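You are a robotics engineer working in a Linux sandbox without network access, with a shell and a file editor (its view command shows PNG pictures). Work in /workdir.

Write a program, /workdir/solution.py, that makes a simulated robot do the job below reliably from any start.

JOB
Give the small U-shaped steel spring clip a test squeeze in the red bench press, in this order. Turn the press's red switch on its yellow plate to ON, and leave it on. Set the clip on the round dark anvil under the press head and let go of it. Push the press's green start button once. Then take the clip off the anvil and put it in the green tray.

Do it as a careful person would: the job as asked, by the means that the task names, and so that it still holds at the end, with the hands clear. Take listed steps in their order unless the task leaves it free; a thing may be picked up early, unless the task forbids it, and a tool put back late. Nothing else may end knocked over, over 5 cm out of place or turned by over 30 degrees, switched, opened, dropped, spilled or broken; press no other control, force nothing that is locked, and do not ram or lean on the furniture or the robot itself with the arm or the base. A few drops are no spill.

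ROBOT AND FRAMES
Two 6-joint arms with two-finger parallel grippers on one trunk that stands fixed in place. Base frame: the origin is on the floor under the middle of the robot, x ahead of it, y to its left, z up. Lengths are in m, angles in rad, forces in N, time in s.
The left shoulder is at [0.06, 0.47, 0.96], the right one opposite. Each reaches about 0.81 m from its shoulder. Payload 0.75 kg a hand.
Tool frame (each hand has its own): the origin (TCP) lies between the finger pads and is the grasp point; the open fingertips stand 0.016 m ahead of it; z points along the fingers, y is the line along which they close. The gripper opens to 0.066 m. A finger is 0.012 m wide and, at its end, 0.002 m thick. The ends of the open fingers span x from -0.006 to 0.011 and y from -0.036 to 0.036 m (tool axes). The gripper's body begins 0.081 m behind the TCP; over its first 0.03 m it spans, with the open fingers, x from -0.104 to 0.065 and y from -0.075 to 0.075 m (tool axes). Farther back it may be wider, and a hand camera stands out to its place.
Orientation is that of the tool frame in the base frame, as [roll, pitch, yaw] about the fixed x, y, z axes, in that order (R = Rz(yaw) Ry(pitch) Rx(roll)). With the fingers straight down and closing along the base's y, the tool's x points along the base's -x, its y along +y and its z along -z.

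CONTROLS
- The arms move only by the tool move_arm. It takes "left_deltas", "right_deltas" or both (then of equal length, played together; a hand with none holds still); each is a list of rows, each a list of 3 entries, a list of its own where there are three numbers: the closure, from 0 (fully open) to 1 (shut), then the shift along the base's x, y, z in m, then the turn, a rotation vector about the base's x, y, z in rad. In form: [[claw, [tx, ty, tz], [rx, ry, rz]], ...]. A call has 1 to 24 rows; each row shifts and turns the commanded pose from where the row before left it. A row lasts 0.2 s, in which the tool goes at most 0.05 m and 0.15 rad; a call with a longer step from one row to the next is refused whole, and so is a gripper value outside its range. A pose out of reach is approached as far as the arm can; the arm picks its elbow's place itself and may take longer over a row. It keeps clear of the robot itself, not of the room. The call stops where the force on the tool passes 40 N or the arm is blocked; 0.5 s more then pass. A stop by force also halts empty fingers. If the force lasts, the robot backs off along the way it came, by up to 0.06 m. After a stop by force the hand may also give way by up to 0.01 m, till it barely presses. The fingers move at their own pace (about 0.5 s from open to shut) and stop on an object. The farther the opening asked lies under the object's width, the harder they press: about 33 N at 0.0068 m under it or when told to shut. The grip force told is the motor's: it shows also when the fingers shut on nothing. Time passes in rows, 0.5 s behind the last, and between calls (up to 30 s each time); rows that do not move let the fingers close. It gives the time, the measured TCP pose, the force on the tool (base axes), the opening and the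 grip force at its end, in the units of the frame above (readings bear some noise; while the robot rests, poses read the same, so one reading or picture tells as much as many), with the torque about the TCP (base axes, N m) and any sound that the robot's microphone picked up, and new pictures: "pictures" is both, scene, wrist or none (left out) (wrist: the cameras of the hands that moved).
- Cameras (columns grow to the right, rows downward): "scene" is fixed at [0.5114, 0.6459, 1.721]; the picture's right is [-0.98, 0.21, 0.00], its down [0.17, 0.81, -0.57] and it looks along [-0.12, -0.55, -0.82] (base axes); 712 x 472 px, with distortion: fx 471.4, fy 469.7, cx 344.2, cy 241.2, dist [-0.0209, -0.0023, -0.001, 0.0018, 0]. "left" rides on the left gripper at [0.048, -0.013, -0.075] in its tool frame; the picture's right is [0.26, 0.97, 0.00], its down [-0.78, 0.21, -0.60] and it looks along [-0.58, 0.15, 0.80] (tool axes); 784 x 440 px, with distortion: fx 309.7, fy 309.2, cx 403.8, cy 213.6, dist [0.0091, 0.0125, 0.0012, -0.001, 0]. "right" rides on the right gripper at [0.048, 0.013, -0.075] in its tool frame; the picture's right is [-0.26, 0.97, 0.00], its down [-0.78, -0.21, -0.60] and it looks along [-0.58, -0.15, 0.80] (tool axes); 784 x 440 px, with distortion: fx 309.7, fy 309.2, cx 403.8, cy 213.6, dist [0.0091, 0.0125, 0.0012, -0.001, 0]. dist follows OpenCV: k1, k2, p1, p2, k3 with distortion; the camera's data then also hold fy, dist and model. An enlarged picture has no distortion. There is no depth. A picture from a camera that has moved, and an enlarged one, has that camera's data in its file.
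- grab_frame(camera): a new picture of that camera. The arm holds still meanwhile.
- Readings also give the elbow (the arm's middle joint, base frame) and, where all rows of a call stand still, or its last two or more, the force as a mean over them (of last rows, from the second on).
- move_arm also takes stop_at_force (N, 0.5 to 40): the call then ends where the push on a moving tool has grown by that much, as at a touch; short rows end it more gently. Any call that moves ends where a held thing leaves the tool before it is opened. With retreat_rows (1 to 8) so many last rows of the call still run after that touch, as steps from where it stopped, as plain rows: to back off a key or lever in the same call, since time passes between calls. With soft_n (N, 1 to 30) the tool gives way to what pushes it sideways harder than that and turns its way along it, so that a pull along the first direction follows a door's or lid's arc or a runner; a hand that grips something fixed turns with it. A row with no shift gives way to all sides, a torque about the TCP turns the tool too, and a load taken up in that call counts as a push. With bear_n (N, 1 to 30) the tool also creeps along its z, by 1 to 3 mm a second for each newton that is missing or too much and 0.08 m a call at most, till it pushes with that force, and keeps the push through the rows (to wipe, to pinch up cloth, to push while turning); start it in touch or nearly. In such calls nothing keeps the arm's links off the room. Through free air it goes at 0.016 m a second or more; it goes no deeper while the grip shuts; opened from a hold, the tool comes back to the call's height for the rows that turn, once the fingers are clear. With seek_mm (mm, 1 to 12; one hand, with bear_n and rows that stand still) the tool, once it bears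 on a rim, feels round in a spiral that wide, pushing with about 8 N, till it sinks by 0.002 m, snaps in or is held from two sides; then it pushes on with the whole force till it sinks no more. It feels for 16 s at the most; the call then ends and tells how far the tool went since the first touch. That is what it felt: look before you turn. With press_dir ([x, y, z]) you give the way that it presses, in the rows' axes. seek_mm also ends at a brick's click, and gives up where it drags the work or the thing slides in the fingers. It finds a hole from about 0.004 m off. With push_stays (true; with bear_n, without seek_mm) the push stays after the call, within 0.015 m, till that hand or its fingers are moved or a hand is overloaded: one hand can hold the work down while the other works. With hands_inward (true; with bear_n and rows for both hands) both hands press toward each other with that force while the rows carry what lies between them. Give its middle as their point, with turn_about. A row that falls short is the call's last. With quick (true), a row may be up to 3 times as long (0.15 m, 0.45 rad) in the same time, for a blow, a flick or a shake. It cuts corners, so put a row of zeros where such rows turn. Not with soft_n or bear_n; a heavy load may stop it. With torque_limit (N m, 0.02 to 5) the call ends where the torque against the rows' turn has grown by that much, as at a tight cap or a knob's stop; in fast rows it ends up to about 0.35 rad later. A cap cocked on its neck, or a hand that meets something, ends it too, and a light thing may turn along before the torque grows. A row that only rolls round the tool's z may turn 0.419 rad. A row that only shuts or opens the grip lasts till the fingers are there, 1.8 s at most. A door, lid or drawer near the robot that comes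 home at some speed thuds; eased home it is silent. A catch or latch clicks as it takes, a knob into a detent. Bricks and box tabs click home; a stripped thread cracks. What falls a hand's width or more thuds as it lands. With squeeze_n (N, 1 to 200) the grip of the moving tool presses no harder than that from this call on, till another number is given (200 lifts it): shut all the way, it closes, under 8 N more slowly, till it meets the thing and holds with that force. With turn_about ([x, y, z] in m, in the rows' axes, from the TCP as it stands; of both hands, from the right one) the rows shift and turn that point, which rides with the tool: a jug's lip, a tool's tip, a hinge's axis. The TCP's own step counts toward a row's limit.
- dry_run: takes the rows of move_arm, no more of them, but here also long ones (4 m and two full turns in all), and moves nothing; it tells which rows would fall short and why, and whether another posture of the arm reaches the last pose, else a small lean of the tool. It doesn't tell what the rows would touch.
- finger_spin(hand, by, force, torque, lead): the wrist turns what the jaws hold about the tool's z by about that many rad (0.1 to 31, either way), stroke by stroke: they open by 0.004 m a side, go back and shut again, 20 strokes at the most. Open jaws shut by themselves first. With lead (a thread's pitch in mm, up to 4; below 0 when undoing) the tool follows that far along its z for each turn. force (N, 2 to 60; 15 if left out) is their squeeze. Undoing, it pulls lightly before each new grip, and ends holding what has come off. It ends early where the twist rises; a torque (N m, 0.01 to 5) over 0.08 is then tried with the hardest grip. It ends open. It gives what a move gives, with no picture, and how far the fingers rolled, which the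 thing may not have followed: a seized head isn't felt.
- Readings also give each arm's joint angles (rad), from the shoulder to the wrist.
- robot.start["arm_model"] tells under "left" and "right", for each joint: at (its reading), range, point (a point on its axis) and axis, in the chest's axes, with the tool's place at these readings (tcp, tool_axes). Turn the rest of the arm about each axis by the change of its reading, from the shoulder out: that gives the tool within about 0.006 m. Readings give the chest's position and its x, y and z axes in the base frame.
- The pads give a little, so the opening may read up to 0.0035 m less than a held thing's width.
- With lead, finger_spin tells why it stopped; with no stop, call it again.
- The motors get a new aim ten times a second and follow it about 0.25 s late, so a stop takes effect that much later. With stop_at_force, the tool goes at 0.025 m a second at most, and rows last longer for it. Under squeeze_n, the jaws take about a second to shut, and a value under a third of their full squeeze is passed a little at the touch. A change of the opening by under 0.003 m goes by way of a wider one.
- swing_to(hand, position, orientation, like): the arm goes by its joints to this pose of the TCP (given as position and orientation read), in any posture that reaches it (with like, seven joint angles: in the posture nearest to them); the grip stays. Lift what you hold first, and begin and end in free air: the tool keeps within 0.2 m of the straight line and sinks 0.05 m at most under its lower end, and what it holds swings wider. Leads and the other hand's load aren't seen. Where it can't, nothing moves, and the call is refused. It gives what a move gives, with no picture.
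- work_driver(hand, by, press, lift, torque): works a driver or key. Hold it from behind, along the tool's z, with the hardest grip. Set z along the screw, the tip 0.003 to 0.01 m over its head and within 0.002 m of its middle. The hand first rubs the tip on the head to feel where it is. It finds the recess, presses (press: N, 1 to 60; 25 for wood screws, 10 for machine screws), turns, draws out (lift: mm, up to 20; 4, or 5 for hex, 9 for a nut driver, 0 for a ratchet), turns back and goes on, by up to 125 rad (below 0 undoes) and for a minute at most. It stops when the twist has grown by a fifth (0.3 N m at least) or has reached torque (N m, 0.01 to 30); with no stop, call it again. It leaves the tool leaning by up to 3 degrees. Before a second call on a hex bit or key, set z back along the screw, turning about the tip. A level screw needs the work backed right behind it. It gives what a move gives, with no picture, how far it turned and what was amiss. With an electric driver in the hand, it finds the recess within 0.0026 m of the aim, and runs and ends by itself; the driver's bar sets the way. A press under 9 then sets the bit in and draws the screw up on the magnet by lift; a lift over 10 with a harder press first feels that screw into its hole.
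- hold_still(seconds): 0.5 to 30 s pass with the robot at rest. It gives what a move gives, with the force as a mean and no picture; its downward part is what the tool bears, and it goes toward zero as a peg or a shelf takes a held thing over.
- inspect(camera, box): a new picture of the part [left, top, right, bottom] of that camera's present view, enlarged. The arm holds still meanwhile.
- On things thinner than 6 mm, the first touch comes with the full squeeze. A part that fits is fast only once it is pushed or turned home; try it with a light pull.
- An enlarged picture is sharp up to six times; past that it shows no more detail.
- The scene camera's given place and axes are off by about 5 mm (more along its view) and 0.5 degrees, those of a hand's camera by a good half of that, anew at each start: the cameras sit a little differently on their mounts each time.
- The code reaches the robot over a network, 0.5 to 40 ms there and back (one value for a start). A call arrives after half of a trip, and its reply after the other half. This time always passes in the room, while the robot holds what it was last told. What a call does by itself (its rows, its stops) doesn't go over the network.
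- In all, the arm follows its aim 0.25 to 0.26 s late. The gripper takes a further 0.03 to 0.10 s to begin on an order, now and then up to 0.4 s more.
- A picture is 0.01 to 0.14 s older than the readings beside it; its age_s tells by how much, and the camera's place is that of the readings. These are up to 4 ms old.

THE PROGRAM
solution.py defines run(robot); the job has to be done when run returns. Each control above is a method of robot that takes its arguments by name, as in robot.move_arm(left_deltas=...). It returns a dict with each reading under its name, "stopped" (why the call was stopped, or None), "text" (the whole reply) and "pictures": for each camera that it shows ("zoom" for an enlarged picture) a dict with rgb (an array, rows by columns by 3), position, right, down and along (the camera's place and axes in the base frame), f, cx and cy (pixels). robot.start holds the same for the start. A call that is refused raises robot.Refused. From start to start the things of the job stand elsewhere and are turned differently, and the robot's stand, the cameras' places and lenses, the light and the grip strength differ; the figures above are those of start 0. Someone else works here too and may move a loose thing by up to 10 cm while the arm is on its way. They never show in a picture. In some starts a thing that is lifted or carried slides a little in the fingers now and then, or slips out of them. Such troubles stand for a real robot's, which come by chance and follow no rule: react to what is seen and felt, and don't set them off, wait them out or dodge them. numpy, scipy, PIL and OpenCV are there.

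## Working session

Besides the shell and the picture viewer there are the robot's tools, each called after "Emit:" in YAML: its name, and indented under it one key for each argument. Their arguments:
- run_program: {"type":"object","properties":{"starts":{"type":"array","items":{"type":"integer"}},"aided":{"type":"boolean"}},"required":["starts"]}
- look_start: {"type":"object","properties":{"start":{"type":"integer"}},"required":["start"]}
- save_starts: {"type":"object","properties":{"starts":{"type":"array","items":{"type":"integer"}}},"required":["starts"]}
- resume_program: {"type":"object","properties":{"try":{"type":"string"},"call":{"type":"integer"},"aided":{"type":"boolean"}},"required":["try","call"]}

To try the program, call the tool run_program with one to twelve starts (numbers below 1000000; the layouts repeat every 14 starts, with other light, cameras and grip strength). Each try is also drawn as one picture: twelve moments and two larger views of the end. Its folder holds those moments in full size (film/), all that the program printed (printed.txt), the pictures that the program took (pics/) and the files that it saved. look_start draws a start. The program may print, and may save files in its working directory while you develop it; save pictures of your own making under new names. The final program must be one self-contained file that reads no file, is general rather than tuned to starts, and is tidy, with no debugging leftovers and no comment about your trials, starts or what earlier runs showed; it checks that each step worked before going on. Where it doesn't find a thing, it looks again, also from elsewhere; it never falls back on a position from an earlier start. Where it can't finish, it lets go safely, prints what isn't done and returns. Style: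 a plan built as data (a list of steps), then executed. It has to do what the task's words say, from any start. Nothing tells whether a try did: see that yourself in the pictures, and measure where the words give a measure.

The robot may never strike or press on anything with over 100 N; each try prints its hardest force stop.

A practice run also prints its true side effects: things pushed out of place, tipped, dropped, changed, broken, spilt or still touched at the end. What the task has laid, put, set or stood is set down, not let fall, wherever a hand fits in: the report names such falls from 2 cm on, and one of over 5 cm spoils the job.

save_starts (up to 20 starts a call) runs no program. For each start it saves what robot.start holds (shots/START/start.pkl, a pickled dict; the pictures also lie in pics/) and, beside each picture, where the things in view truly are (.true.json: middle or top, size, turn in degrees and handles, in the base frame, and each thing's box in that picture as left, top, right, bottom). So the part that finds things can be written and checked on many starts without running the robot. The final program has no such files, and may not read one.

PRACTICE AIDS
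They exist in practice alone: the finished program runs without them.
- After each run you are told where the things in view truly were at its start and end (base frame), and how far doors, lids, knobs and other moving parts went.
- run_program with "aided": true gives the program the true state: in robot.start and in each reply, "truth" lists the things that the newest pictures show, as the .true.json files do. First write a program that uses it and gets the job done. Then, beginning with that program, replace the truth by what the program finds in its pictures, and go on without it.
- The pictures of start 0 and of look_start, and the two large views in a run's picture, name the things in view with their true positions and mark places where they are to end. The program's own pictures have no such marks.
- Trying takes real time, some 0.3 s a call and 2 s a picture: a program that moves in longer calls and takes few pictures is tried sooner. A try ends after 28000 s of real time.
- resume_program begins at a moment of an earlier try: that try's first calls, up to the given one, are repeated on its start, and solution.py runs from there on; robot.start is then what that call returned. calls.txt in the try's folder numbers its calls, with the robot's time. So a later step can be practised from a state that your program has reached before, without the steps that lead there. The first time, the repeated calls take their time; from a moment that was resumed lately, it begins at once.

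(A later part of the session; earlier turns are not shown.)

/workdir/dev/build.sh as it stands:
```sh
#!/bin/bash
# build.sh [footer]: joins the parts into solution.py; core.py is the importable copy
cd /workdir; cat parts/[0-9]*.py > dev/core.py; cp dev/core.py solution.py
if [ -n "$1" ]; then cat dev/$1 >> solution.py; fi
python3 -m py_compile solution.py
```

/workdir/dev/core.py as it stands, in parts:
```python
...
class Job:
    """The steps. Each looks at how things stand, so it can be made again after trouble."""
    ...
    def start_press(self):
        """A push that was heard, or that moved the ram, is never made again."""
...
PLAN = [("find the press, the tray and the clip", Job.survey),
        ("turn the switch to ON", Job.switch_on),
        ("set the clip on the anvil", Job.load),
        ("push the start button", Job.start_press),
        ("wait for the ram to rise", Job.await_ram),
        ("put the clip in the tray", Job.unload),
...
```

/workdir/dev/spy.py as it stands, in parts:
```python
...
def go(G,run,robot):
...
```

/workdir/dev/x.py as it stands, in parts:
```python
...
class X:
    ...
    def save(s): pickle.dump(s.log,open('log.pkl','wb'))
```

```bash
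cd /workdir && sed -n '/===== set/,/===== push/p' runs/015_start21/log.txt | grep -v "move_arm.*\] $" | cut -c1-190; grep -n "" runs/015_start21/calls.txt | sed -n 96,106p | cut -c1-200
```

```text
 395 c40  107.5 ===== set the clip on the anvil
 397 c41  107.5 tray [628.7 298.8 174.6] ['0.98/145'] t2.5
 402 c41  107.5 PLAN left w18 (0.54,-0.05,0.89) h-20 d35 q[ 55  53  54 -53  36  69] -> (0.47,0.00,0.89) h-90 d35 q[ 36  42  76  67  46 -97] tot 7.9 t4.3
 402 c41  107.5 == pick
 402 c41  107.5 travel right (0.24,-0.47,1.17) h0 d90 q[  0 -29  96   0 113   0]
 412 c44  117.9   settled [ 1.   0.9 -1.2] [0.  0.2 0.1]
 412 c44  117.9 travel left (0.33,-0.09,1.08) h-45 d40 q[ 71  24  65 -27  46  37]
 418 c46  123.7   settled [-1.3 -0.1 -0.3] [ 0.1  0.1 -0.1]
 422 c47  123.7 press #18 True ['0.18/306', '0.88/272'] moved [-14.5  -8.6  12.6] [-2.4 -2.1 -1.8] dq [ 1.6 -0.7 -0.  -1.8 -2.2  0.9] lens [ 3.8 -1.6  0.6] t1.7
 422 c47  123.7 travel left (0.48,-0.03,0.94) h-21 d35 q[ 59  40  70 -57  37  76]
 430 c49  128.8   settled [-2.1 -0.7 -2. ] [ 0.1  0.4 -0. ]
1131 c50  128.8 press #19 True ['0.96/114', '0.95/110'] moved [-3.4  0.3 -3.2] [-0.   0.2 -0.6] dq [ 1.6 -0.6  0.6 -2.  -3.2  1. ] lens [ 3.9 -1.6  0.7] t8.6
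1143 c50  128.8 clip #19 left True q 0.45 0.76 123 rest 0 err [-0.7  1.4  0. ] yaw 0.5 (true [ 51. 164. -79.] 70.0 tilt 0) t11.7
1145 c51  130.7   settled [ 1.7  0.7 -0.3] [0.3 0.  0.1]
1153 c52  130.7 press #20 True ['0.86/135', '0.86/135'] moved [-0.1  0.3 -0.5] [ 0.   0.  -0.1] dq [ 1.6 -0.5  0.5 -2.1 -3.2  1.1] lens [ 3.9 -1.5  0.7] t3.8
1160 c52  130.7 clip #20 left True q 0.51 0.86 111 rest 0 err [-0.3  1.2  0. ] yaw 0.7 (true [ 51. 164. -79.] 70.0 tilt 0) t6.3
1171 c54  149.0   settled [ 0.7 -0.5  1.5] [-0.   0.1  0. ]
1178 c56  155.0 == put
1178 c56  155.0 travel left (0.47,0.06,0.94) h-90 d35 q[ 31  33  83  64  52 -97]
1201 c60  173.1   settled [ 2.7 -2.   2.2] [-0.7  0.2  0.1]
1208 c61  173.1 held #21 True q 0.24 0.88 50 slid [-0.1  0.1 -0.4] [0.  0.2 0. ] t2.4
1209 c61  173.1 press #21 True ['0.85/107', '0.84/107'] moved [-2.1  0.7 -4.1] [ 0.6  0.1 -0.5] dq [ 1.7 -0.4  0.8 -2.6 -3.   1. ] lens [ 3.9 -1.5  0.7] t1.4
1217 c62  182.1   settled [-2.1 -0.2 -1.3] [ 0.3  0.2 -0.2]
1225 c63  182.1 held #22 True q 0.23 0.83 53 slid [ 0.6 -0.1  0.8] [0.  3.3 0. ] t4.4
1232 c63  182.1 press #22 True ['0.73/122', '0.72/122'] moved [-0.1 -0.2  0.1] [-0.   0.1 -0. ] dq [ 1.7 -0.4  0.8 -2.6 -3.   1. ] lens [ 3.9 -1.5  0.7] t6.3
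1245 c64  197.5   settled [ 0.5 -1.1  0.1] [-0.6  0.3  0.1]
1247 c65  199.3    touch err [ 0.   0.1  0.  -0.4  0.1  0.1] [-1.2  0.3 -2. ] {'er switch': 90.0, 'rt button': -0.0, 'ivet snap': 0.0}
1264 c69  207.4 press #23 True ['0.68/244', '0.68/244'] moved [-0.   0.2  0.3] [-0.   0.1 -0.3] dq [ 1.7 -0.4  0.7 -2.7 -2.7  1.1] lens [ 3.9 -1.5  0.4] t4.7
1275 c69  207.4 clip #23 left True q 0.54 0.86 116 rest 0 err [-1.6  2.7  0. ] yaw 0.7 (true [-38. 198. -79.] 0.0 tilt 0) t11.0
1288 c70  207.4 tray [630.7 294.  174.6] ['0.97/130'] t12.9
1312 c70  207.4 PLAN right w44 (0.47,-0.02,0.90) h-0 d25 q[ 63  43  79 -80  56 113] -> (0.50,-0.22,1.00) h-1 d25 q[ 44  10 113 -90  39 113] tot 1.6 t23.9
1312 c70  207.4 == pick
1312 c70  207.4 travel left (0.24,0.47,1.17) h0 d90 q[  0 -29  96   0 113   0]
1336 c73  262.9   settled [-0.9 -0.1  0.5] [-0.4 -0.3  0.1]
1336 c73  262.9 travel right (0.40,-0.02,0.93) h-0 d25 q[ 70  35  86 -77  61 114]
1351 c76  276.5   settled [-0.9  2.3  1.6] [ 0.4  0.3 -0.1]
1356 c77  276.5 press #25 True ['0.84/218', '0.83/218'] moved [-3.7  5.  -0.5] [ 0.6 -0.1  0.5] dq [-1.8 -0.9  0.2  4.5  1.4  1.3] lens [ 2.1  0.5 -2. ] t1.4
1360 c77  276.5 clip #25 right True q 0.76 0.80 190 rest 0 err [-0.7  1.8  0. ] yaw -0.8 (true [-38. 198. -79.] 0.0 tilt 0) t3.3
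1366 c78  286.3   settled [-1.2 -1.9  0.1] [-0.5  0.1  0.1]
1373 c79  286.3 press #26 True ['0.87/133', '0.87/133'] moved [-0.  -0.2 -0.5] [-0.   0.  -0.1] dq [-1.8 -0.9  0.1  4.6  1.4  1.3] lens [ 2.1  0.6 -2. ] t4.2
1377 c79  286.3 clip #26 right True q 0.80 0.84 184 rest 0 err [-0.9  1.7  0. ] yaw -0.8 (true [-38. 198. -79.] 0.0 tilt 0) t4.1
1385 c80  299.7   settled [0. 1. 0.] [0.4 0.1 0.1]
1392 c82  306.0 == put
1392 c82  306.0 travel right (0.44,-0.22,1.03) h-1 d25 q[ 52  -1 120 -82  47 107]
1413 c84  319.7   settled [-0.1 -0.6 -2.7] [-0.5  0.3  0. ]
1417 c85  319.7 held #27 True q 0.75 0.92 143 slid [-1.   0.  -1.6] [-0. -2.  0.] t1.3
1419 c85  319.7 press #27 True ['0.87/269', '0.88/269'] moved [ 1.6 -2.2 -0.7] [-0.2  0.  -0.2] dq [-2.2 -0.8  0.2  4.4  1.4  1.2] lens [ 2.1  0.6 -2. ] t1.8
1426 c86  327.2   settled [-0.9  1.3  0.4] [-0.2 -0.3 -0.2]
1431 c87  327.2 held #28 True q 0.81 0.97 143 slid [ 0. -0. -0.] [-0. -0.  0.] t1.4
1431 c87  327.2 press #28 True ['0.88/338', '0.88/338'] moved [ 0.2 -0.1 -0.7] [-0.1  0.   0.2] dq [-2.2 -0.8  0.3  4.2  1.2  1.2] lens [ 2.1  0.6 -2. ] t0.8
1437 c88  333.7   settled [ 0.1 -0.2  0.8] [ 0.1 -0.  -0.2]
1440 c89  335.5    touch err [-0.1  0.   0.3  0.1 -0.8  0.5] [-1.   0.6 -3.6] {'er switch': 90.0, 'rt button': -0.0, 'ivet snap': 0.0}
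1449 c92  341.2 press #29 True ['0.90/416', '0.90/416'] moved [-0.1 -0.1  0.3] [-0. -0.  0.] dq [-2.2 -0.8  0.3  4.2  1.2  1.3] lens [ 2.1  0.8 -3. ] t0.9
1450 c92  341.2 clip #29 right True q 0.62 0.72 192 rest 0 err [-0.2  0.4  0. ] yaw 0.0 (true [ 2. -1. 21.] 0.0 tilt 0) t1.2
1454 c93  341.2 tray [630.2 293.9 174.5] ['0.99/146'] t4.1
1454 c93  341.2 ===== push the start button
96:96 354.5 s move_arm
97:97 355.3 s grab_frame
98:98 361.9 s move_arm
99:99 365.6 s move_arm
100:100 367.6 s move_arm
101:101 370.0 s move_arm
102:102 372.1 s move_arm
103:103 373.0 s grab_frame
104:104 386.4 s hold_still
105:105 387.2 s grab_frame
106:106 394.3 s grab_frame
```

```bash
cd /workdir && for r in runs/01[345]*/; do echo $r; sed -n '/===== push/,/===== put/p' $r/log.txt | grep -B1 -A3 "touch err" | cut -c1-170; done 2>/dev/null | grep -v "claw 0.00"; grep -H "clip #" runs/01[345]*/log.txt | grep -E "\(true \[ *-?[0-9]\. +-?[0-9]\. +2[0-9]\.\]" | awk -F: '!s[$1]++' | cut -c1-160
```

```text
runs/013_start2/
 380 c111 250.6      move_arm r 3 claw 1.00 w 0.0 F [-25.9 -22.2   8. ] {'heard': 'click'}
 380 c111 250.6    touch err [-0.9  0.1 -0.4 -0.8 -0.5 -0.3] [ 6.8 -0.4  1.9] {'er switch': 90.0, 'rt button': 0.004, 'ivet snap': 0.0118}
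 381 c112 252.2      move_arm r 5 claw 1.00 w 0.0 F [ 5.8 15.4 -6. ] 
 386 c114 253.5 press #32 True ['0.74/448', '0.74/448'] moved [-0.4  0.2 -0.4] [-0.  0.  0.] dq [ 1.8  0.2  0.2 -3.6  0.5  1. ] lens [-1.1 -0.5  0.2] t1.5
runs/013_start3/
 351 c117 244.7      move_arm r 3 claw 1.00 w 0.0 F [-16.8 -16.2   5.4] {'heard': 'click'}
 351 c117 244.7    touch err [-0.9  0.2 -0.4 -0.2 -0.1  0.3] [ 7.  -2.9  0.4] {'er switch': 90.0, 'rt button': 0.004, 'ivet snap': 0.01}
 353 c118 246.2      move_arm r 5 claw 1.00 w 0.0 F [ 4.8 14.4 -6.5] 
 358 c120 247.6 press #28 True ['0.76/429', '0.76/429'] moved [-0.6  0.3 -0. ] [0.  0.  0.1] dq [ 0.2  0.3  0.3 -0.9 -0.4  0.6] lens [-2.1  1.6 -2.2] t1.9
runs/013_start4/
runs/013_start5/
 307 c89  208.1      move_arm r 3 claw 1.00 w 0.1 F [-32.8 -16.5  10.3] {'heard': 'click'}
 307 c89  208.1    touch err [-0.8  0.5 -0.9 -0.2 -0.6 -0.3] [ 6.2 -0.9  0.2] {'er switch': 90.0, 'rt button': 0.004, 'ivet snap': 0.01}
 309 c90  209.7      move_arm r 5 claw 1.00 w 0.1 F [ 9.2  9.2 -7.4] 
 316 c92  211.0 press #26 True ['0.67/435', '0.67/435'] moved [ 0.3 -0.3 -0.2] [-0.1 -0.   0. ] dq [ 0.  -0.3  0.3 -0.7 -1.3 -0.4] lens [-1.7 -1.5  1.4] t3.5
runs/013_start6/
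 191 c58  125.3      move_arm r 3 claw 1.00 w 0.1 F [-16.1 -17.3   6.5] {'heard': 'click'}
 191 c58  125.3    touch err [-0.8  0.3 -0.4 -1.  -0.1 -0. ] [ 7.3 -1.3  1.6] {'er switch': 90.0, 'rt button': 0.004, 'ivet snap': 0.015}
 192 c59  126.8      move_arm r 5 claw 1.00 w 0.1 F [ 5.4 14.1 -5.5] 
 197 c61  128.1 press #17 True ['0.73/408', '0.73/408'] moved [-0.1  0.   0.1] [0.1 0.  0. ] dq [-1.6 -0.8  0.6  3.2  0.1  1. ] lens [ 0.2  0.6 -3.8] t1.6
runs/013_start7/
 245 c88  175.9      move_arm r 3 claw 1.00 w 0.1 F [-26.1 -13.6  11.9] {'heard': 'click'}
 245 c88  175.9    touch err [-0.8  0.  -0.6 -1.  -0.5 -0.2] [5.3 1.5 2.8] {'er switch': 90.0, 'rt button': 0.004, 'ivet snap': 0.009}
 246 c89  177.5      move_arm r 5 claw 1.00 w 0.1 F [ 5.4  9.9 -5.6] 
 250 c91  178.8 press #23 True ['0.75/440', '0.76/440'] moved [-0.4 -0.4 -0.1] [-0.  0. -0.] dq [-2.  -0.8  0.2  3.9  1.5  1.7] lens [-2.4 -0.6 -5.3] t1.3
runs/014_start10/
 434 c90  206.1      move_arm r 3 claw 1.00 w 0.0 F [-28.2 -16.2   8.2] {'heard': 'click'}
 434 c90  206.1    touch err [-1.   0.2 -0.4 -1.1 -0.3  0.4] [ 6.2 -1.1  1.8] {'er switch': 90.0, 'rt button': 0.004, 'ivet snap': 0.0115}
 436 c91  207.7      move_arm r 5 claw 1.00 w 0.0 F [ 6.9 12.3 -6.7] 
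 445 c93  209.0 press #26 True ['0.73/422', '0.73/423'] moved [-0.4 -0.1 -0.3] [-0.  0. -0.] dq [-0.9  0.   0.2  3.1  1.1 -1.8] lens [-0.2 -3.5  2.2] t5.1
runs/014_start11/
 372 c86  184.1      move_arm r 3 claw 1.00 w 0.0 F [-22.1 -18.    7.9] {'heard': 'click'}
 372 c86  184.1    touch err [-1.   0.2 -0.5 -0.5 -0.5 -0.4] [ 6.2 -0.9  0.9] {'er switch': 90.0, 'rt button': 0.004, 'ivet snap': 0.0105}
 374 c87  185.6      move_arm r 5 claw 1.00 w 0.0 F [ 6.4 14.  -6.5] 
 382 c89  187.0 press #24 True ['0.79/435', '0.78/435'] moved [-0.3 -0.1 -0.5] [-0. -0.  0.] dq [ 0.2  0.1 -0.7 -2.   1.6 -4.7] lens [ 3.3 -0.3 -0.6] t5.0
runs/014_start12/
 327 c78  166.7      move_arm r 3 claw 1.00 w 0.0 F [-32.1 -20.3   9.4] {'heard': 'click'}
 327 c78  166.7    touch err [-0.9  0.5 -0.5 -1.4 -0.1  0.8] [ 6.2 -0.2  0.9] {'er switch': 90.0, 'rt button': 0.004, 'ivet snap': 0.011}
 328 c79  168.3      move_arm r 5 claw 1.00 w 0.0 F [ 7.1 12.9 -5.4] 
 334 c81  169.6 press #22 True ['0.74/437', '0.74/437'] moved [-0.2 -0.1 -0. ] [-0.  0.  0.] dq [-1.9 -0.7  0.8  3.9 -1.3  2.9] lens [ 0.8  0.  -0.9] t1.9
runs/014_start13/
 375 c90  195.5      move_arm r 4 claw 1.00 w 0.0 F [-19.7 -16.2   6.2] {'heard': 'click'}
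 375 c90  195.5    touch err [-1.  -0.  -0.1 -0.5 -0.2  0.1] [ 6.6 -4.1  1.3] {'er switch': 90.0, 'rt button': 0.004, 'ivet snap': 0.0123}
 377 c91  197.0      move_arm r 5 claw 1.00 w 0.0 F [ 6.4 12.8 -5.2] 
 383 c93  198.3 press #23 True ['0.71/413', '0.71/413'] moved [-0.5  0.1  0.2] [0. 0. 0.] dq [ 1.4  0.1  0.3 -3.2 -2.9 -3.6] lens [ 2.2 -0.7  0.5] t2.9
runs/014_start4/
 388 c95  208.2      move_arm r 3 claw 1.00 w 0.0 F [-25.3 -14.9  10.7] {'heard': 'click'}
 388 c95  208.2    touch err [-1.1  0.3 -0.2 -1.  -0.1 -0.2] [ 6.  -0.9  1. ] {'er switch': 90.0, 'rt button': 0.004, 'ivet snap': 0.011}
 390 c96  209.7      move_arm r 5 claw 1.00 w 0.0 F [  2.2  -0.9 -10.4] 
 401 c98  211.0 press #23 True ['0.76/455', '0.76/455'] moved [-0.3  0.1 -0.1] [ 0.  0. -0.] dq [-0.6 -0.6  0.3  0.6  1.4  2.8] lens [ 0.1 -1.6 -2.6] t6.3
runs/014_start8/
 351 c77  171.2      move_arm r 3 claw 1.00 w 0.0 F [-21.1 -23.    6.3] {'heard': 'click'}
 351 c77  171.2    touch err [-0.8  0.2 -0.4 -1.  -0.4  0.1] [ 7.  -1.2  1.5] {'er switch': 90.0, 'rt button': 0.004, 'ivet snap': 0.0113}
 352 c78  172.8      move_arm r 5 claw 1.00 w 0.0 F [ 8.2 17.6 -6. ] 
 360 c80  174.2 press #23 True ['0.75/451', '0.75/451'] moved [-0.5  0.3  0.1] [ 0.1 -0.   0. ] dq [-0.4  0.1  0.3  0.   1.5 -0.2] lens [-2.6 -1.4 -3.7] t4.0
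runs/014_start9/
 372 c84  185.3      move_arm r 3 claw 1.00 w 0.2 F [-21.5 -19.    9.4] {'heard': 'click'}
 372 c84  185.3    touch err [-0.8 -0.  -0.3 -0.6 -0.4 -0.1] [ 6.  -0.9  2.3] {'er switch': 90.0, 'rt button': 0.004, 'ivet snap': 0.0158}
 373 c85  186.8      move_arm r 5 claw 1.00 w 0.2 F [ 5.  14.4 -5.8] 
 384 c87  189.0 press #23 True ['0.74/439', '0.74/439'] moved [ 0.3 -0.1 -0.2] [-0.  0. -0.] dq [ 0.1  0.3  0.1 -1.4  0.4  0.3] lens [-2.8 -0.2 -2.8] t5.7
runs/015_start20/
runs/015_start21/
1481 c100 367.6      move_arm r 3 claw 1.00 w 0.0 F [-24.5 -13.6   9. ] {'heard': 'click'}
1481 c100 367.6    touch err [-0.8  0.4 -0.7 -0.1 -0.  -0.4] [ 5.5 -0.6  1.1] {'er switch': 90.0, 'rt button': 0.004, 'ivet snap': 0.0}
1484 c101 370.0      move_arm r 5 claw 1.00 w 0.0 F [ 5.5 10.1 -5.8] 
1490 c103 372.1 press #32 True ['0.79/437', '0.79/438'] moved [-0.4 -0.3 -0.2] [-0.  0. -0.] dq [-2.1 -0.8  0.1  4.   1.2  1.3] lens [ 2.1  0.6 -2. ] t1.3
runs/015_start22/
1335 c88  278.5      move_arm r 3 claw 1.00 w 0.0 F [-20.8 -21.1   8.3] {'heard': 'click'}
1335 c88  278.5    touch err [-0.9  0.1 -0.6  0.4 -0.3 -1.1] [ 6.4 -2.9  0.6] {'er switch': 90.0, 'rt button': 0.004, 'ivet snap': 0.0108}
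1338 c89  281.1      move_arm r 5 claw 1.00 w 0.0 F [ 8.  16.8 -5.9] 
1351 c91  283.4 press #27 True ['0.72/409', '0.72/409'] moved [-0.2  0.1 -0.4] [-0.   0.1  0. ] dq [-0.9  0.2  0.3  0.2  1.2 -0.3] lens [-0.5  1.7 -4.6] t5.1
runs/015_start23/
 460 c82  178.6      move_arm r 3 claw 1.00 w 0.0 F [-21.9 -19.5   7.1] {'heard': 'click'}
 460 c82  178.6    touch err [-0.9  0.1 -0.4 -0.8 -0.5 -0.2] [ 6.5 -0.3  2. ] {'er switch': 90.0, 'rt button': 0.004, 'ivet snap': 0.011}
 462 c83  180.2      move_arm r 5 claw 1.00 w 0.0 F [ 6.3 14.3 -6.5] 
 469 c85  182.3 press #23 True ['0.74/470', '0.74/470'] moved [-0.  -0.  -0.1] [-0.  -0.1 -0. ] dq [ 0.3  0.4 -0.1 -1.2  0.4  0. ] lens [-4.4  0.5 -0.4] t3.8
runs/015_start24/
runs/015_start25/
1248 c89  220.4      move_arm r 3 claw 1.00 w 0.1 F [-23.4 -19.8   8.3] {'heard': 'click'}
1248 c89  220.4    touch err [-1.  -0.1 -0.3 -0.7 -0.6 -0.4] [ 5.8 -1.1  2.3] {'er switch': 90.0, 'rt button': 0.004, 'ivet snap': 0.0105}
1251 c90  222.9      move_arm r 5 claw 1.00 w 0.1 F [ 7.6 13.2 -6.4] 
1259 c92  225.0 press #25 True ['0.76/435', '0.76/435'] moved [-0.1  0.  -0.1] [-0. -0.  0.] dq [ 0.3  0.  -0.3 -2.3  1.6 -4.3] lens [ 1.8 -2.7 -3.4] t2.3
runs/015_start26/
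 437 c80  166.1      move_arm r 3 claw 1.00 w 0.1 F [-29.5 -19.2   9.4] {'heard': 'click'}
 437 c80  166.1    touch err [-1.   0.4 -0.7 -0.6 -0.5 -0.2] [ 6.1 -0.4  0.6] {'er switch': 90.0, 'rt button': 0.004, 'ivet snap': 0.0108}
 439 c81  167.7      move_arm r 5 claw 1.00 w 0.1 F [ 7.3 10.9 -5.9] 
 448 c83  169.1 press #22 True ['0.75/428', '0.74/428'] moved [-0.3  0.2 -0.4] [-0.1  0.   0.1] dq [-1.1 -0.2  0.4  3.8 -1.1  3.2] lens [-0.4 -0.6 -3.2] t4.9
runs/015_start27/
 475 c85  192.5      move_arm r 3 claw 1.00 w 0.1 F [-24.3 -18.5   6.7] {'heard': 'click'}
 475 c85  192.5    touch err [-1.   0.1 -0.5 -0.3 -0.3 -0.4] [ 7.  -2.1  1.7] {'er switch': 90.0, 'rt button': 0.004, 'ivet snap': 0.0115}
 476 c86  194.1      move_arm r 5 claw 1.00 w 0.1 F [ 5.3 14.3 -5. ] 
 486 c88  195.4 press #23 True ['0.75/472', '0.75/472'] moved [-0.   0.1 -0.4] [-0.1 -0.1 -0. ] dq [ 1.5  0.   0.3 -3.2 -2.8 -3.6] lens [-1.2  3.4  0.4] t6.6
runs/015_start28/
 402 c83  179.5      move_arm r 3 claw 1.00 w 0.1 F [-28.  -20.9  10. ] {'heard': 'click'}
 402 c83  179.5    touch err [-1.   0.2 -0.6 -0.6 -0.3 -0.2] [ 6.9 -1.   1.8] {'er switch': 90.0, 'rt button': 0.004, 'ivet snap': 0.0125}
 403 c84  181.2      move_arm r 5 claw 1.00 w 0.1 F [ 6.4 11.2 -5.6] 
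 414 c86  182.5 press #23 True ['0.71/440', '0.71/440'] moved [-0.1  0.4 -0.1] [0.  0.  0.1] dq [-0.8  0.  -0.1  1.2  1.5  2.6] lens [-1.4  0.9  1.3] t7.2
runs/015_start29/
 316 c62  136.0      move_arm l 3 claw 1.00 w 0.0 F [-10.6  16.6   6. ] {'heard': 'click'}
 316 c62  136.0    touch err [-0.7  0.5 -0.2  0.   0.  -0.6] [ 6.4  2.8 -3.5] {'er switch': 90.0, 'rt button': 0.004, 'ivet snap': 0.0105}
 317 c63  137.3      move_arm l 4 claw 1.00 w 0.0 F [ 1.4  0.5 -8.6] 
 329 c65  138.6 press #16 True ['0.75/465', '0.75/465'] moved [-0.1 -0.1 -0.3] [-0. -0.  0.] dq [-0.8  0.1 -0.1  1.6  0.3  1.5] lens [2.4 0.2 0.5] t7.1
runs/015_start30/
 356 c74  150.7      move_arm r 3 claw 1.00 w 0.0 F [-21.3 -18.7   7.6] {'heard': 'click'}
 356 c74  150.7    touch err [-1.   0.1 -0.4 -0.7 -0.6 -0.5] [ 7.  -0.7  1.7] {'er switch': 90.0, 'rt button': 0.004, 'ivet snap': 0.0108}
 358 c75  152.3      move_arm r 5 claw 1.00 w 0.0 F [ 6.2 14.6 -6. ] 
 368 c77  153.6 press #18 True ['0.70/426', '0.70/426'] moved [-0.2  0.  -0.2] [-0.  0.  0.] dq [ 0.5  0.2  0.2 -3.6  0.5  0.9] lens [ 0.9  1.5 -4.2] t6.6
runs/015_start31/
 448 c75  176.6      move_arm r 3 claw 1.00 w 0.0 F [-20.1 -19.6   6. ] {'heard': 'click'}
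 448 c75  176.6    touch err [-1.1 -0.  -0.3 -0.5 -0.6 -0.4] [ 8.2 -2.5  1.7] {'er switch': 90.0, 'rt button': 0.004, 'ivet snap': 0.0113}
 449 c76  178.2      move_arm r 5 claw 1.00 w 0.0 F [ 5.3 14.5 -6.2] 
 459 c78  180.3 press #22 True ['0.70/396', '0.70/396'] moved [ 0.3 -0.2  0.2] [ 0.  0. -0.] dq [ 0.1 -0.3  0.3 -0.7 -0.9 -0.3] lens [-1.1  1.3 -2.4] t4.8
runs/013_start2/log.txt: 363 c104 237.1 clip #29 right True q 0.71 0.79 183 rest 0 err [1.2 0.3 0. ] yaw -0.0 (true [ 0.  0. 21.] 1.0 tilt 0) t1.8
runs/013_start3/log.txt: 332 c109 230.1 clip #25 right True q 0.70 0.77 192 rest 0 err [-1.1 -0.4  0. ] yaw 0.2 (true [ 1.  2. 21.] -180.0 tilt 0) t2.1
runs/013_start5/log.txt: 289 c80  192.5 clip #23 right True q 0.59 0.73 182 rest 0 err [0.3 0.4 0. ] yaw -0.5 (true [ 0.  0. 21.] 1.0 tilt 0) t2.9
runs/013_start6/log.txt: 160 c46   99.8 clip #13 left True q 0.55 0.68 195 rest 0 err [ 0.3 -0.3  0. ] yaw 1.4 (true [ 1. -2. 21.] 90.0 tilt 0) t1.3
runs/013_start7/log.txt: 230 c79  162.6 clip #20 right True q 0.52 0.73 159 rest 0 err [0.4 0.6 0. ] yaw -0.8 (true [ 0. -1. 21.] 1.0 tilt 0) t0.7
runs/014_start10/log.txt: 403 c82  189.8 clip #23 right True q 0.70 0.76 191 rest 0 err [-0.2 -0.1  0. ] yaw -1.0 (true [ 0.  1. 21.] 1.0 tilt 0) t5.6
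runs/014_start11/log.txt: 334 c77  166.9 clip #21 right True q 0.67 0.76 186 rest 0 err [-0.3  0.   0. ] yaw 0.9 (true [ 1.  2. 21.] 1.0 tilt 0) t2.6
runs/014_start12/log.txt: 302 c70  150.5 clip #19 right True q 0.73 0.79 189 rest 0 err [-0.2  0.4  0. ] yaw -0.4 (true [ 1.  0. 21.] 1.0 tilt 0) t3.6
runs/014_start13/log.txt: 347 c82  179.0 clip #20 right True q 0.51 0.70 170 rest 0 err [-0.   0.3  0. ] yaw -0.5 (true [ 1.  0. 21.] 0.0 tilt 0) t1.3
runs/014_start4/log.txt: 367 c87  193.5 clip #20 right True q 0.60 0.77 162 rest 0 err [ 2.4 -0.1  0. ] yaw -1.8 (true [ 1.  2. 21.] 5.0 tilt 0) t3.8
runs/014_start8/log.txt: 327 c69  154.4 clip #20 right True q 0.64 0.77 174 rest 0 err [-0.4  0.2  0. ] yaw -0.5 (true [ 1. -1. 21.] 0.0 tilt 0) t2.7
runs/014_start9/log.txt: 333 c75  167.5 clip #20 right True q 0.70 0.79 179 rest 0 err [2.6 0.4 0. ] yaw -1.5 (true [ 2.  1. 21.] -179.0 tilt 0) t2.4
runs/015_start21/log.txt:1450 c92  341.2 clip #29 right True q 0.62 0.72 192 rest 0 err [-0.2  0.4  0. ] yaw 0.0 (true [ 2. -1. 21.] 0.0 tilt 0) t1.2
runs/015_start22/log.txt:1278 c80  224.6 clip #24 right True q 0.63 0.73 188 rest 0 err [-0.1  0.2  0. ] yaw -0.0 (true [ 0.  0. 21.] 0.0 tilt 0) t11.0
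runs/015_start23/log.txt: 431 c74  164.0 clip #20 right True q 0.71 0.77 192 rest 0 err [-0.1  0.3  0. ] yaw -0.2 (true [ 1.  0. 21.] 180.0 tilt 0) t5.5
runs/015_start25/log.txt:1193 c81  180.8 clip #22 right True q 0.52 0.72 162 rest 0 err [-1.3  0.5  0. ] yaw 0.7 (true [ 2.  1. 21.] 0.0 tilt 0) t696.3
runs/015_start26/log.txt: 407 c71  150.2 clip #19 right True q 0.62 0.73 186 rest 0 err [0.6 0.3 0. ] yaw 0.0 (true [ 1.  0. 21.] 1.0 tilt 0) t7.0
runs/015_start27/log.txt: 431 c77  174.7 clip #20 right True q 0.55 0.71 178 rest 0 err [0.1 0.1 0. ] yaw -0.1 (true [ 2.  0. 21.] 0.0 tilt 0) t8.3
runs/015_start28/log.txt: 367 c75  162.7 clip #20 right True q 0.60 0.71 193 rest 0 err [-0.1 -0.   0. ] yaw 0.1 (true [ 3.  0. 21.] 179.0 tilt 0) t6.8
runs/015_start29/log.txt: 287 c53  121.3 clip #13 left True q 0.53 0.68 191 rest 0 err [ 0.  -0.1  0. ] yaw 0.3 (true [-2. -1. 21.] 179.0 tilt 0) t4.3
runs/015_start30/log.txt: 319 c66  134.4 clip #15 right True q 0.59 0.75 167 rest 0 err [ 1.1 -0.3  0. ] yaw 0.2 (true [ 0.  0. 21.] 0.0 tilt 0) t6.9
runs/015_start31/log.txt: 387 c63  148.6 clip #18 left True q 0.44 0.66 172 rest 0 err [-0.3 -0.3  0. ] yaw 0.4 (true [ 0.  2. 21.] 90.0 tilt 0) t6.4
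```

```bash
cd /workdir && ls runs/015_start21/pics | head -4; cat > dev/pv.py <<'EOF'
import sys,glob
from PIL import Image
ims=[]
for spec in sys.argv[3:]:
    run,nos=spec.split(':'); fs=sorted(f for f in glob.glob(f'/workdir/runs/{run}/pics/*') if not f.endswith('json') and '/000_' not in f)
    ims+=[Image.open(fs[int(n)-1]).convert('RGB') for n in nos.split(',')]
cols,scale=int(sys.argv[1]),float(sys.argv[2])
w=int(max(i.size[0] for i in ims)*scale);h=int(max(i.size[1] for i in ims)*scale)
M=Image.new('RGB',(w*cols,h*((len(ims)+cols-1)//cols)))
for k,i in enumerate(ims): M.paste(i.resize((int(i.size[0]*scale),int(i.size[1]*scale)),Image.LANCZOS),((k%cols)*w,(k//cols)*h))
M.save('/tmp/v.png')
EOF
python3 dev/pv.py 2 0.85 015_start21:15,16,31,32; for r in runs/01[345]*/; do echo $r $(sed -n '/===== push/,/===== put/p' $r/log.txt | grep -m1 "travel" | cut -c17-) $(sed -n '/===== turn/,/===== set/p' $r/log.txt | grep -o "'er switch': [0-9.]*" | cut -c13- | tr -d '\n'); done | cut -c10-190
```

```text
000_left.json
000_left.png
000_right.json
000_right.png
start2/ travel right (0.31,-0.13,0.94) h1 d30 q[ 77 13 118 -73 62 123] 0.0 5.1 33.4 50.0 76.2 90.0
start3/ travel right (0.32,-0.08,0.94) h-0 d30 q[ 78 20 106 -71 64 119] 18.7 30.4 41.9 56.5 56.5 56.5 57.3 80.4 90.0
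start4/
start5/ travel right (0.41,-0.23,0.94) h-0 d25 q[ 54 8 131 -99 48 134] 0.0 4.7 24.8 50.3 69.6 90.0
start6/ travel left (0.24,0.47,1.17) h0 d90 q[ 0 -29 96 0 113 0] 0.0 0.1 15.3 54.5 80.7 90.0
start7/ travel right (0.31,-0.23,0.95) h-1 d30 q[ 72 -2 138 -78 58 128] 0.6 16.7 37.4 60.1 90.0
start10/ travel right (0.31,-0.22,0.94) h0 d30 q[ 73 -1 138 -79 57 129] 0.0 0.0 21.2 39.9 59.5 71.8 90.0
start11/ travel right (0.31,-0.18,0.95) h-0 d30 q[ 75 5 128 -76 59 126] 0.0 0.0 2.0 30.4 55.2 67.6 90.0
start12/ travel right (0.32,-0.23,0.94) h-1 d30 q[ 71 -1 138 -80 57 128] 0.0 5.4 27.2 51.3 73.0 90.0
start13/ travel right (0.32,-0.13,0.94) h0 d30 q[ 76 13 118 -74 61 122] 0.0 0.4 18.6 43.2 66.1 90.0
start4/ travel right (0.21,-0.23,0.95) h-1 d30 q[ 95 -4 140 -65 72 134] 0.0 11.6 33.7 58.0 86.0 90.0
start8/ travel right (0.36,-0.08,0.94) h-0 d30 q[ 72 22 102 -72 60 115] 0.0 1.6 36.0 61.2 90.0
start9/ travel right (0.31,-0.13,0.94) h-0 d30 q[ 77 13 118 -73 62 123] 0.0 12.3 36.2 57.5 79.1 90.0
start20/ 0.3 13.2 32.9 54.1 83.8 90.0
start21/ travel right (0.31,-0.23,0.94) h-1 d30 q[ 72 -1 138 -79 58 128] 0.0 7.4 25.9 51.8 73.3 79.5 90.0
start22/ travel right (0.36,-0.08,0.94) h-1 d30 q[ 72 22 102 -73 60 115] 0.1 12.9 41.7 62.0 90.0
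start23/ travel right (0.31,-0.13,0.94) h0 d30 q[ 77 13 118 -74 61 123] 0.0 2.1 20.3 48.7 70.4 90.0
start24/ 0.0 0.0 3.1 27.7 49.1 71.7 90.0
start25/ travel right (0.31,-0.18,0.95) h-0 d30 q[ 75 5 129 -76 60 126] 0.0 1.6 23.3 49.8 71.1 90.0
start26/ travel right (0.32,-0.22,0.94) h0 d30 q[ 72 -1 137 -80 56 129] 1.1 15.8 39.2 62.8 90.0
start27/ travel right (0.32,-0.13,0.94) h0 d30 q[ 76 13 118 -74 61 122] 0.0 2.4 22.3 47.1 69.2 90.0
start28/ travel right (0.31,-0.17,0.94) h-0 d30 q[ 75 6 128 -76 59 126] 0.0 0.5 10.5 45.7 59.9 90.0
start29/ travel left (0.22,-0.02,0.94) h0 d30 q[ 92 36 79 -62 80 113] 0.0 1.3 25.4 61.7 90.0
start30/ travel right (0.32,-0.13,0.94) h-1 d30 q[ 76 12 118 -74 61 123] 0.0 0.0 2.2 11.0 24.5 25.2 25.7 34.4 34.4 34.4 48.3 66.5 74.6 90.0
start31/ travel left (0.24,0.47,1.17) h0 d90 q[ 0 -29 96 0 113 0] 0.0 0.5 30.9 61.3 90.0
```

View /tmp/v.png

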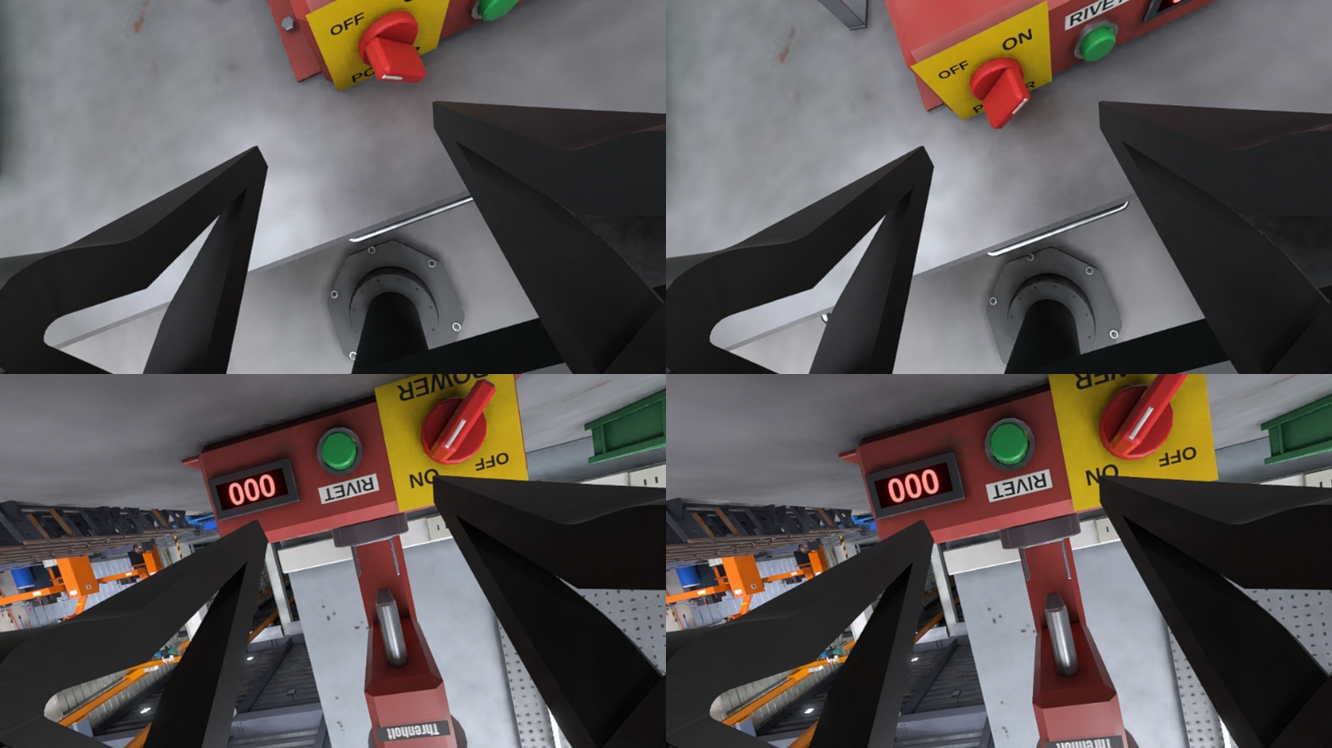

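```bash
cd /workdir && echo "015_start21 93" > dev/resume.txt && cat > dev/foot3.py <<'EOF'


# ==== experiment footer
import sys as _sys
_sys.path.insert(0, "/workdir/dev")
import spy as _spy
def _again(job):
    job.started=False; job.start_press()
PLAN[4:]=[("wait", Job.await_ram), ("again", _again), ("wait2", Job.await_ram)]
_run = run
def run(robot):
    _spy.go(globals(), _run, robot)
EOF
bash dev/build.sh foot3.py
```

```text
(no output)
```

Emit:
resume_program:
  try: "015_start21"
  call: 93
  aided: true

```text
start 21: the program ran to its end; ended at 404 s after 25 calls; force stops 0; side effects: none; picture: runs/016_start21/film.png
truly, at the start (base frame, m): rivet press power switch middle [0.397, -0.155, 0.9], turned to 0.0 degrees (shut 0.0, open 90.0); u-shaped spacer middle [0.561, -0.056, 0.881], turned 70.0 degrees; rivet anvil top [0.51, -0.22, 0.96], turned -90.0 degrees; rivet press start button middle [0.403, -0.225, 0.893], slid to -0.0 (shut 0.0, open 0.004); kit tray top [0.631, 0.297, 0.864], turned 175.0 degrees; rivet snap middle [0.51, -0.22, 1.101], slid to 0.0 (shut 0.0, open 0.054)
truly, at the end (base frame, m): rivet press power switch middle [0.397, -0.155, 0.9], turned to 90.0 degrees (shut 0.0, open 90.0); u-shaped spacer middle [0.512, -0.22, 0.981], turned 0.0 degrees; rivet anvil top [0.51, -0.22, 0.96], turned -90.0 degrees; rivet press start button middle [0.403, -0.225, 0.893], slid to -0.0 (shut 0.0, open 0.004); kit tray top [0.631, 0.297, 0.864], turned 175.0 degrees; rivet snap middle [0.51, -0.22, 1.101], slid to 0.0 (shut 0.0, open 0.054); hinge leaves drawer middle [0.488, -0.15, 0.701], slid to 0.0 (shut 0.0, open 0.368); u bolts drawer middle [0.488, -0.15, 0.537], slid to 0.0 (shut 0.0,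 open 0.368)
truly, parts that move: rivet press power switch turns from 0 (shut) to 90 (open) degrees: 0 at the start, 0 to 90 on the way, 90 at the end; rivet press start button slides from 0 (shut) to 4 (open) mm: -0 at the start, -0 to 4 on the way, -0 at the end; rivet snap slides from 0 (shut) to 54 (open) mm: 0 at the start, 0 to 0 on the way, 0 at the end; hinge leaves drawer slides from 0 (shut) to 368 (open) mm: 0 at the start, 0 to 0 on the way, 0 at the end; u bolts drawer slides from 0 (shut) to 368 (open) mm: 0 at the start, 0 to 0 on the way, 0 at the end
Done.
```

```bash
cd /workdir && echo "015_start21 40" > dev/resume.txt && cat > dev/foot3.py <<'EOF'


# ==== experiment footer
import sys as _sys
_sys.path.insert(0, "/workdir/dev")
import spy as _spy
def _again(job):
    job.started=False; job.start_press()
def _wait(job):
    for _ in range(3): job.robot.hold_still(seconds=30)
PLAN[2:]=[("set the clip on the anvil", _again), ("w", _wait), ("again", _again), ("w", _wait), ("again", _again), ("w", _wait), ("again", _again),("w", _wait), ("again", _again)]
_run = run
def run(robot):
    _spy.go(globals(), _run, robot)
EOF
bash dev/build.sh foot3.py
```

```text
(no output)
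```

Emit:
resume_program:
  try: "015_start21"
  call: 40
  aided: true

```text
start 21: the program ran to its end; ended at 554 s after 60 calls; force stops 0; side effects: none; picture: runs/017_start21/film.png
truly, at the start (base frame, m): rivet press power switch middle [0.397, -0.155, 0.9], turned to 0.0 degrees (shut 0.0, open 90.0); u-shaped spacer middle [0.561, -0.056, 0.881], turned 70.0 degrees; rivet anvil top [0.51, -0.22, 0.96], turned -90.0 degrees; rivet press start button middle [0.403, -0.225, 0.893], slid to -0.0 (shut 0.0, open 0.004); kit tray top [0.631, 0.297, 0.864], turned 175.0 degrees; rivet snap middle [0.51, -0.22, 1.101], slid to 0.0 (shut 0.0, open 0.054)
truly, at the end (base frame, m): rivet press power switch middle [0.397, -0.155, 0.9], turned to 90.0 degrees (shut 0.0, open 90.0); u-shaped spacer middle [0.561, -0.056, 0.881], turned 70.0 degrees; rivet anvil top [0.51, -0.22, 0.96], turned -90.0 degrees; rivet press start button middle [0.403, -0.225, 0.893], slid to -0.0 (shut 0.0, open 0.004); kit tray top [0.631, 0.297, 0.864], turned 175.0 degrees; rivet snap middle [0.51, -0.22, 1.101], slid to 0.0 (shut 0.0, open 0.054); hinge leaves drawer middle [0.488, -0.15, 0.701], slid to 0.0 (shut 0.0, open 0.368); u bolts drawer middle [0.488, -0.15, 0.537], slid to 0.0 (shut 0.0, open 0.368)
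truly, parts that move: rivet press power switch turns from 0 (shut) to 90 (open) degrees: 0 at the start, 0 to 90 on the way, 90 at the end; rivet press start button slides from 0 (shut) to 4 (open) mm: -0 at the start, -0 to 4 on the way, -0 at the end; rivet snap slides from 0 (shut) to 54 (open) mm: 0 at the start, 0 to 51 on the way, 0 at the end; hinge leaves drawer slides from 0 (shut) to 368 (open) mm: 0 at the start, 0 to 0 on the way, 0 at the end; u bolts drawer slides from 0 (shut) to 368 (open) mm: 0 at the start, 0 to 0 on the way, 0 at the end
Done.
```

```bash
cd /workdir && grep "touch err\|ram gap" runs/017_start21/log.txt | cut -c1-170
```

```text
  15 c44  117.5 ram gap 1.00 true 0.0
  21 c48  125.3    touch err [-1.   0.4 -0.5 -1.1 -0.5  0.3] [ 6.1 -0.1  0.4] {'er switch': 90.0, 'rt button': 0.004, 'ivet snap': 0.01}
  27 c51  128.2 ram gap 0.73 true 0.01
  88 c57  224.6 ram gap 1.00 true 0.0
  94 c61  232.1    touch err [-1.   0.3 -0.5 -1.1 -0.5 -0. ] [ 6.  -0.6  0.4] {'er switch': 90.0, 'rt button': 0.004, 'ivet snap': 0.0105}
 101 c64  235.0 ram gap 0.78 true 0.0084
 164 c70  331.9 ram gap 1.00 true 0.0
 170 c73  338.6    touch err [-0.9  0.4 -0.5 -1.  -0.2  0.2] [ 6.  -1.2  0.4] {'er switch': 90.0, 'rt button': 0.004, 'ivet snap': 0.0123}
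 176 c76  341.5 ram gap 0.92 true 0.0064
 239 c82  437.8 ram gap 1.00 true 0.0
 245 c85  445.0    touch err [-1.   0.4 -0.6 -0.6 -0.3 -0.3] [ 5.9 -1.   0.2] {'er switch': 90.0, 'rt button': 0.004, 'ivet snap': 0.0}
 251 c88  447.8 ram gap 1.00 true 0.0
 314 c94  544.1 ram gap 1.00 true 0.0
 320 c97  550.9    touch err [-1.1  0.4 -0.6 -0.6 -0.7 -0.6] [ 6.  -1.  -0.5] {'er switch': 90.0, 'rt button': 0.004, 'ivet snap': 0.0}
 325 c100 553.8 ram gap 1.00 true 0.0
```

```bash
cd /workdir && rm -f dev/resume.txt && cat > dev/foot3.py <<'EOF'


# ==== experiment footer
import sys as _sys
_sys.path.insert(0, "/workdir/dev")
import spy as _spy
_T={}
def _again(job):
    job.started=False; job.start_press()
def _until(t,key=None):
    def f(job):
        while True:
            now=job.robot.hold_still(seconds=0.5)["clock"]; left=t+_T.get(key,0)-now
            if left<1: return
            job.robot.hold_still(seconds=min(30,left))
    return f
def _mark(job): _T['on']=job.robot.hold_still(seconds=0.5)["clock"]-4
def _quick(job):
    job.started=False; job.start_press()
_P=list(PLAN)
def run(robot,_run=run):
    late=robot.start["right_position"][1]<-0.4
    PLAN[:]=[_P[0]]+([("w",_until(380))] if late else [])+[_P[1],("mark",_mark),("push",_again)]
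    for t in ((215,235,255,290) if late else (222,242,262,282,302,322)): PLAN.extend([("w",_until(t-7,'on')),("push",_again)])
    _spy.go(globals(), _run, robot)
EOF
bash dev/build.sh foot3.py
```

```text
(no output)
```

Emit:
run_program:
  starts: [1,0]
  aided: true

```text
start 1: the program ran to its end; ended at 704 s after 127 calls; force stops 0; side effects: none; picture: runs/018_start1/film.png
truly, at the start (base frame, m): rivet press power switch middle [0.297, 0.045, 0.9], turned to 0.0 degrees (shut 0.0, open 90.0); u-shaped spacer middle [0.321, 0.19, 0.881], turned 40.0 degrees; rivet anvil top [0.41, -0.02, 0.96], turned -90.0 degrees; rivet press start button middle [0.303, -0.025, 0.893], slid to -0.0 (shut 0.0, open 0.004); kit tray top [0.565, 0.517, 0.864], turned -57.0 degrees; rivet snap middle [0.41, -0.02, 1.101], slid to 0.0 (shut 0.0, open 0.054)
truly, at the end (base frame, m): rivet press power switch middle [0.297, 0.045, 0.9], turned to 90.0 degrees (shut 0.0, open 90.0); u-shaped spacer middle [0.321, 0.19, 0.881], turned 40.0 degrees; rivet anvil top [0.41, -0.02, 0.96], turned -90.0 degrees; rivet press start button middle [0.303, -0.025, 0.893], slid to -0.0 (shut 0.0, open 0.004); kit tray top [0.565, 0.517, 0.864], turned -57.0 degrees; rivet snap middle [0.41, -0.02, 1.101], slid to 0.0 (shut 0.0, open 0.054); hinge leaves drawer middle [0.388, 0.05, 0.701], slid to 0.0 (shut 0.0, open 0.368)
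truly, parts that move: rivet press power switch turns from 0 (shut) to 90 (open) degrees: 0 at the start, 0 to 90 on the way, 90 at the end; rivet press start button slides from 0 (shut) to 4 (open) mm: -0 at the start, -0 to 4 on the way, -0 at the end; rivet snap slides from 0 (shut) to 54 (open) mm: 0 at the start, 0 to 0 on the way, 0 at the end; hinge leaves drawer slides from 0 (shut) to 368 (open) mm: 0 at the start, 0 to 0 on the way, 0 at the end
Done.

start 0: the program ran to its end; ended at 377 s after 123 calls; force stops 1, the hardest at 40 N; side effects: none; picture: runs/018_start0/film.png
truly, at the start (base frame, m): rivet press power switch middle [0.397, -0.105, 0.9], turned to 0.0 degrees (shut 0.0, open 90.0); u-shaped spacer middle [0.445, 0.052, 0.881], turned 97.0 degrees; rivet anvil top [0.51, -0.17, 0.96], turned -90.0 degrees; rivet press start button middle [0.403, -0.175, 0.893], slid to -0.0 (shut 0.0, open 0.004); kit tray top [0.636, 0.287, 0.864], turned 101.0 degrees; rivet snap middle [0.51, -0.17, 1.101], slid to 0.0 (shut 0.0, open 0.054)
truly, at the end (base frame, m): rivet press power switch middle [0.397, -0.105, 0.9], turned to 90.0 degrees (shut 0.0, open 90.0); u-shaped spacer middle [0.445, 0.052, 0.881], turned 97.0 degrees; rivet anvil top [0.51, -0.17, 0.96], turned -90.0 degrees; rivet press start button middle [0.403, -0.175, 0.893], slid to -0.0 (shut 0.0, open 0.004); kit tray top [0.636, 0.287, 0.864], turned 101.0 degrees; rivet snap middle [0.51, -0.17, 1.101], slid to 0.0 (shut 0.0, open 0.054); hinge leaves drawer middle [0.488, -0.1, 0.701], slid to 0.0 (shut 0.0, open 0.368); u bolts drawer middle [0.488, -0.1, 0.537], slid to 0.0 (shut 0.0, open 0.368)
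truly, parts that move: rivet press power switch turns from 0 (shut) to 90 (open) degrees: 0 at the start, 0 to 90 on the way, 90 at the end; rivet press start button slides from 0 (shut) to 4 (open) mm: -0 at the start, -0 to 4 on the way, -0 at the end; rivet snap slides from 0 (shut) to 54 (open) mm: 0 at the start, 0 to 52.3 on the way, 0 at the end; hinge leaves drawer slides from 0 (shut) to 368 (open) mm: 0 at the start, 0 to 0 on the way, 0 at the end; u bolts drawer slides from 0 (shut) to 368 (open) mm: 0 at the start, 0 to 0 on the way, 0 at the end
Done.
```

```bash
cd /workdir && for r in runs/018_start1 runs/018_start0; do echo $r; grep "touch err" $r/log.txt | grep "90.0" | sed 's/touch err.*{/{/' | cut -c1-120; done
```

```text
runs/018_start1
 277 c47  406.1    {'er switch': 90.0, 'rt button': -0.0, 'ivet snap': 0.0}
 299 c59  427.2    {'er switch': 90.0, 'rt button': 0.004, 'ivet snap': 0.0}
 422 c84  628.1    {'er switch': 90.0, 'rt button': 0.004, 'ivet snap': 0.0}
 444 c97  646.8    {'er switch': 90.0, 'rt button': 0.004, 'ivet snap': 0.0}
 466 c112 668.9    {'er switch': 90.0, 'rt button': 0.004, 'ivet snap': 0.0}
 495 c124 700.8    {'er switch': 90.0, 'rt button': 0.004, 'ivet snap': 0.0}
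runs/018_start0
  67 c25   47.5    {'er switch': 90.0, 'rt button': -0.0, 'ivet snap': 0.0}
  92 c38   70.0    {'er switch': 90.0, 'rt button': 0.004, 'ivet snap': 0.0098}
 225 c60  273.7    {'er switch': 90.0, 'rt button': 0.004, 'ivet snap': 0.011}
 246 c72  294.3    {'er switch': 90.0, 'rt button': 0.004, 'ivet snap': 0.0108}
 267 c85  315.2    {'er switch': 90.0, 'rt button': 0.004, 'ivet snap': 0.0115}
 288 c97  334.5    {'er switch': 90.0, 'rt button': 0.004, 'ivet snap': 0.011}
 308 c109 354.3    {'er switch': 90.0, 'rt button': 0.004, 'ivet snap': 0.0}
```

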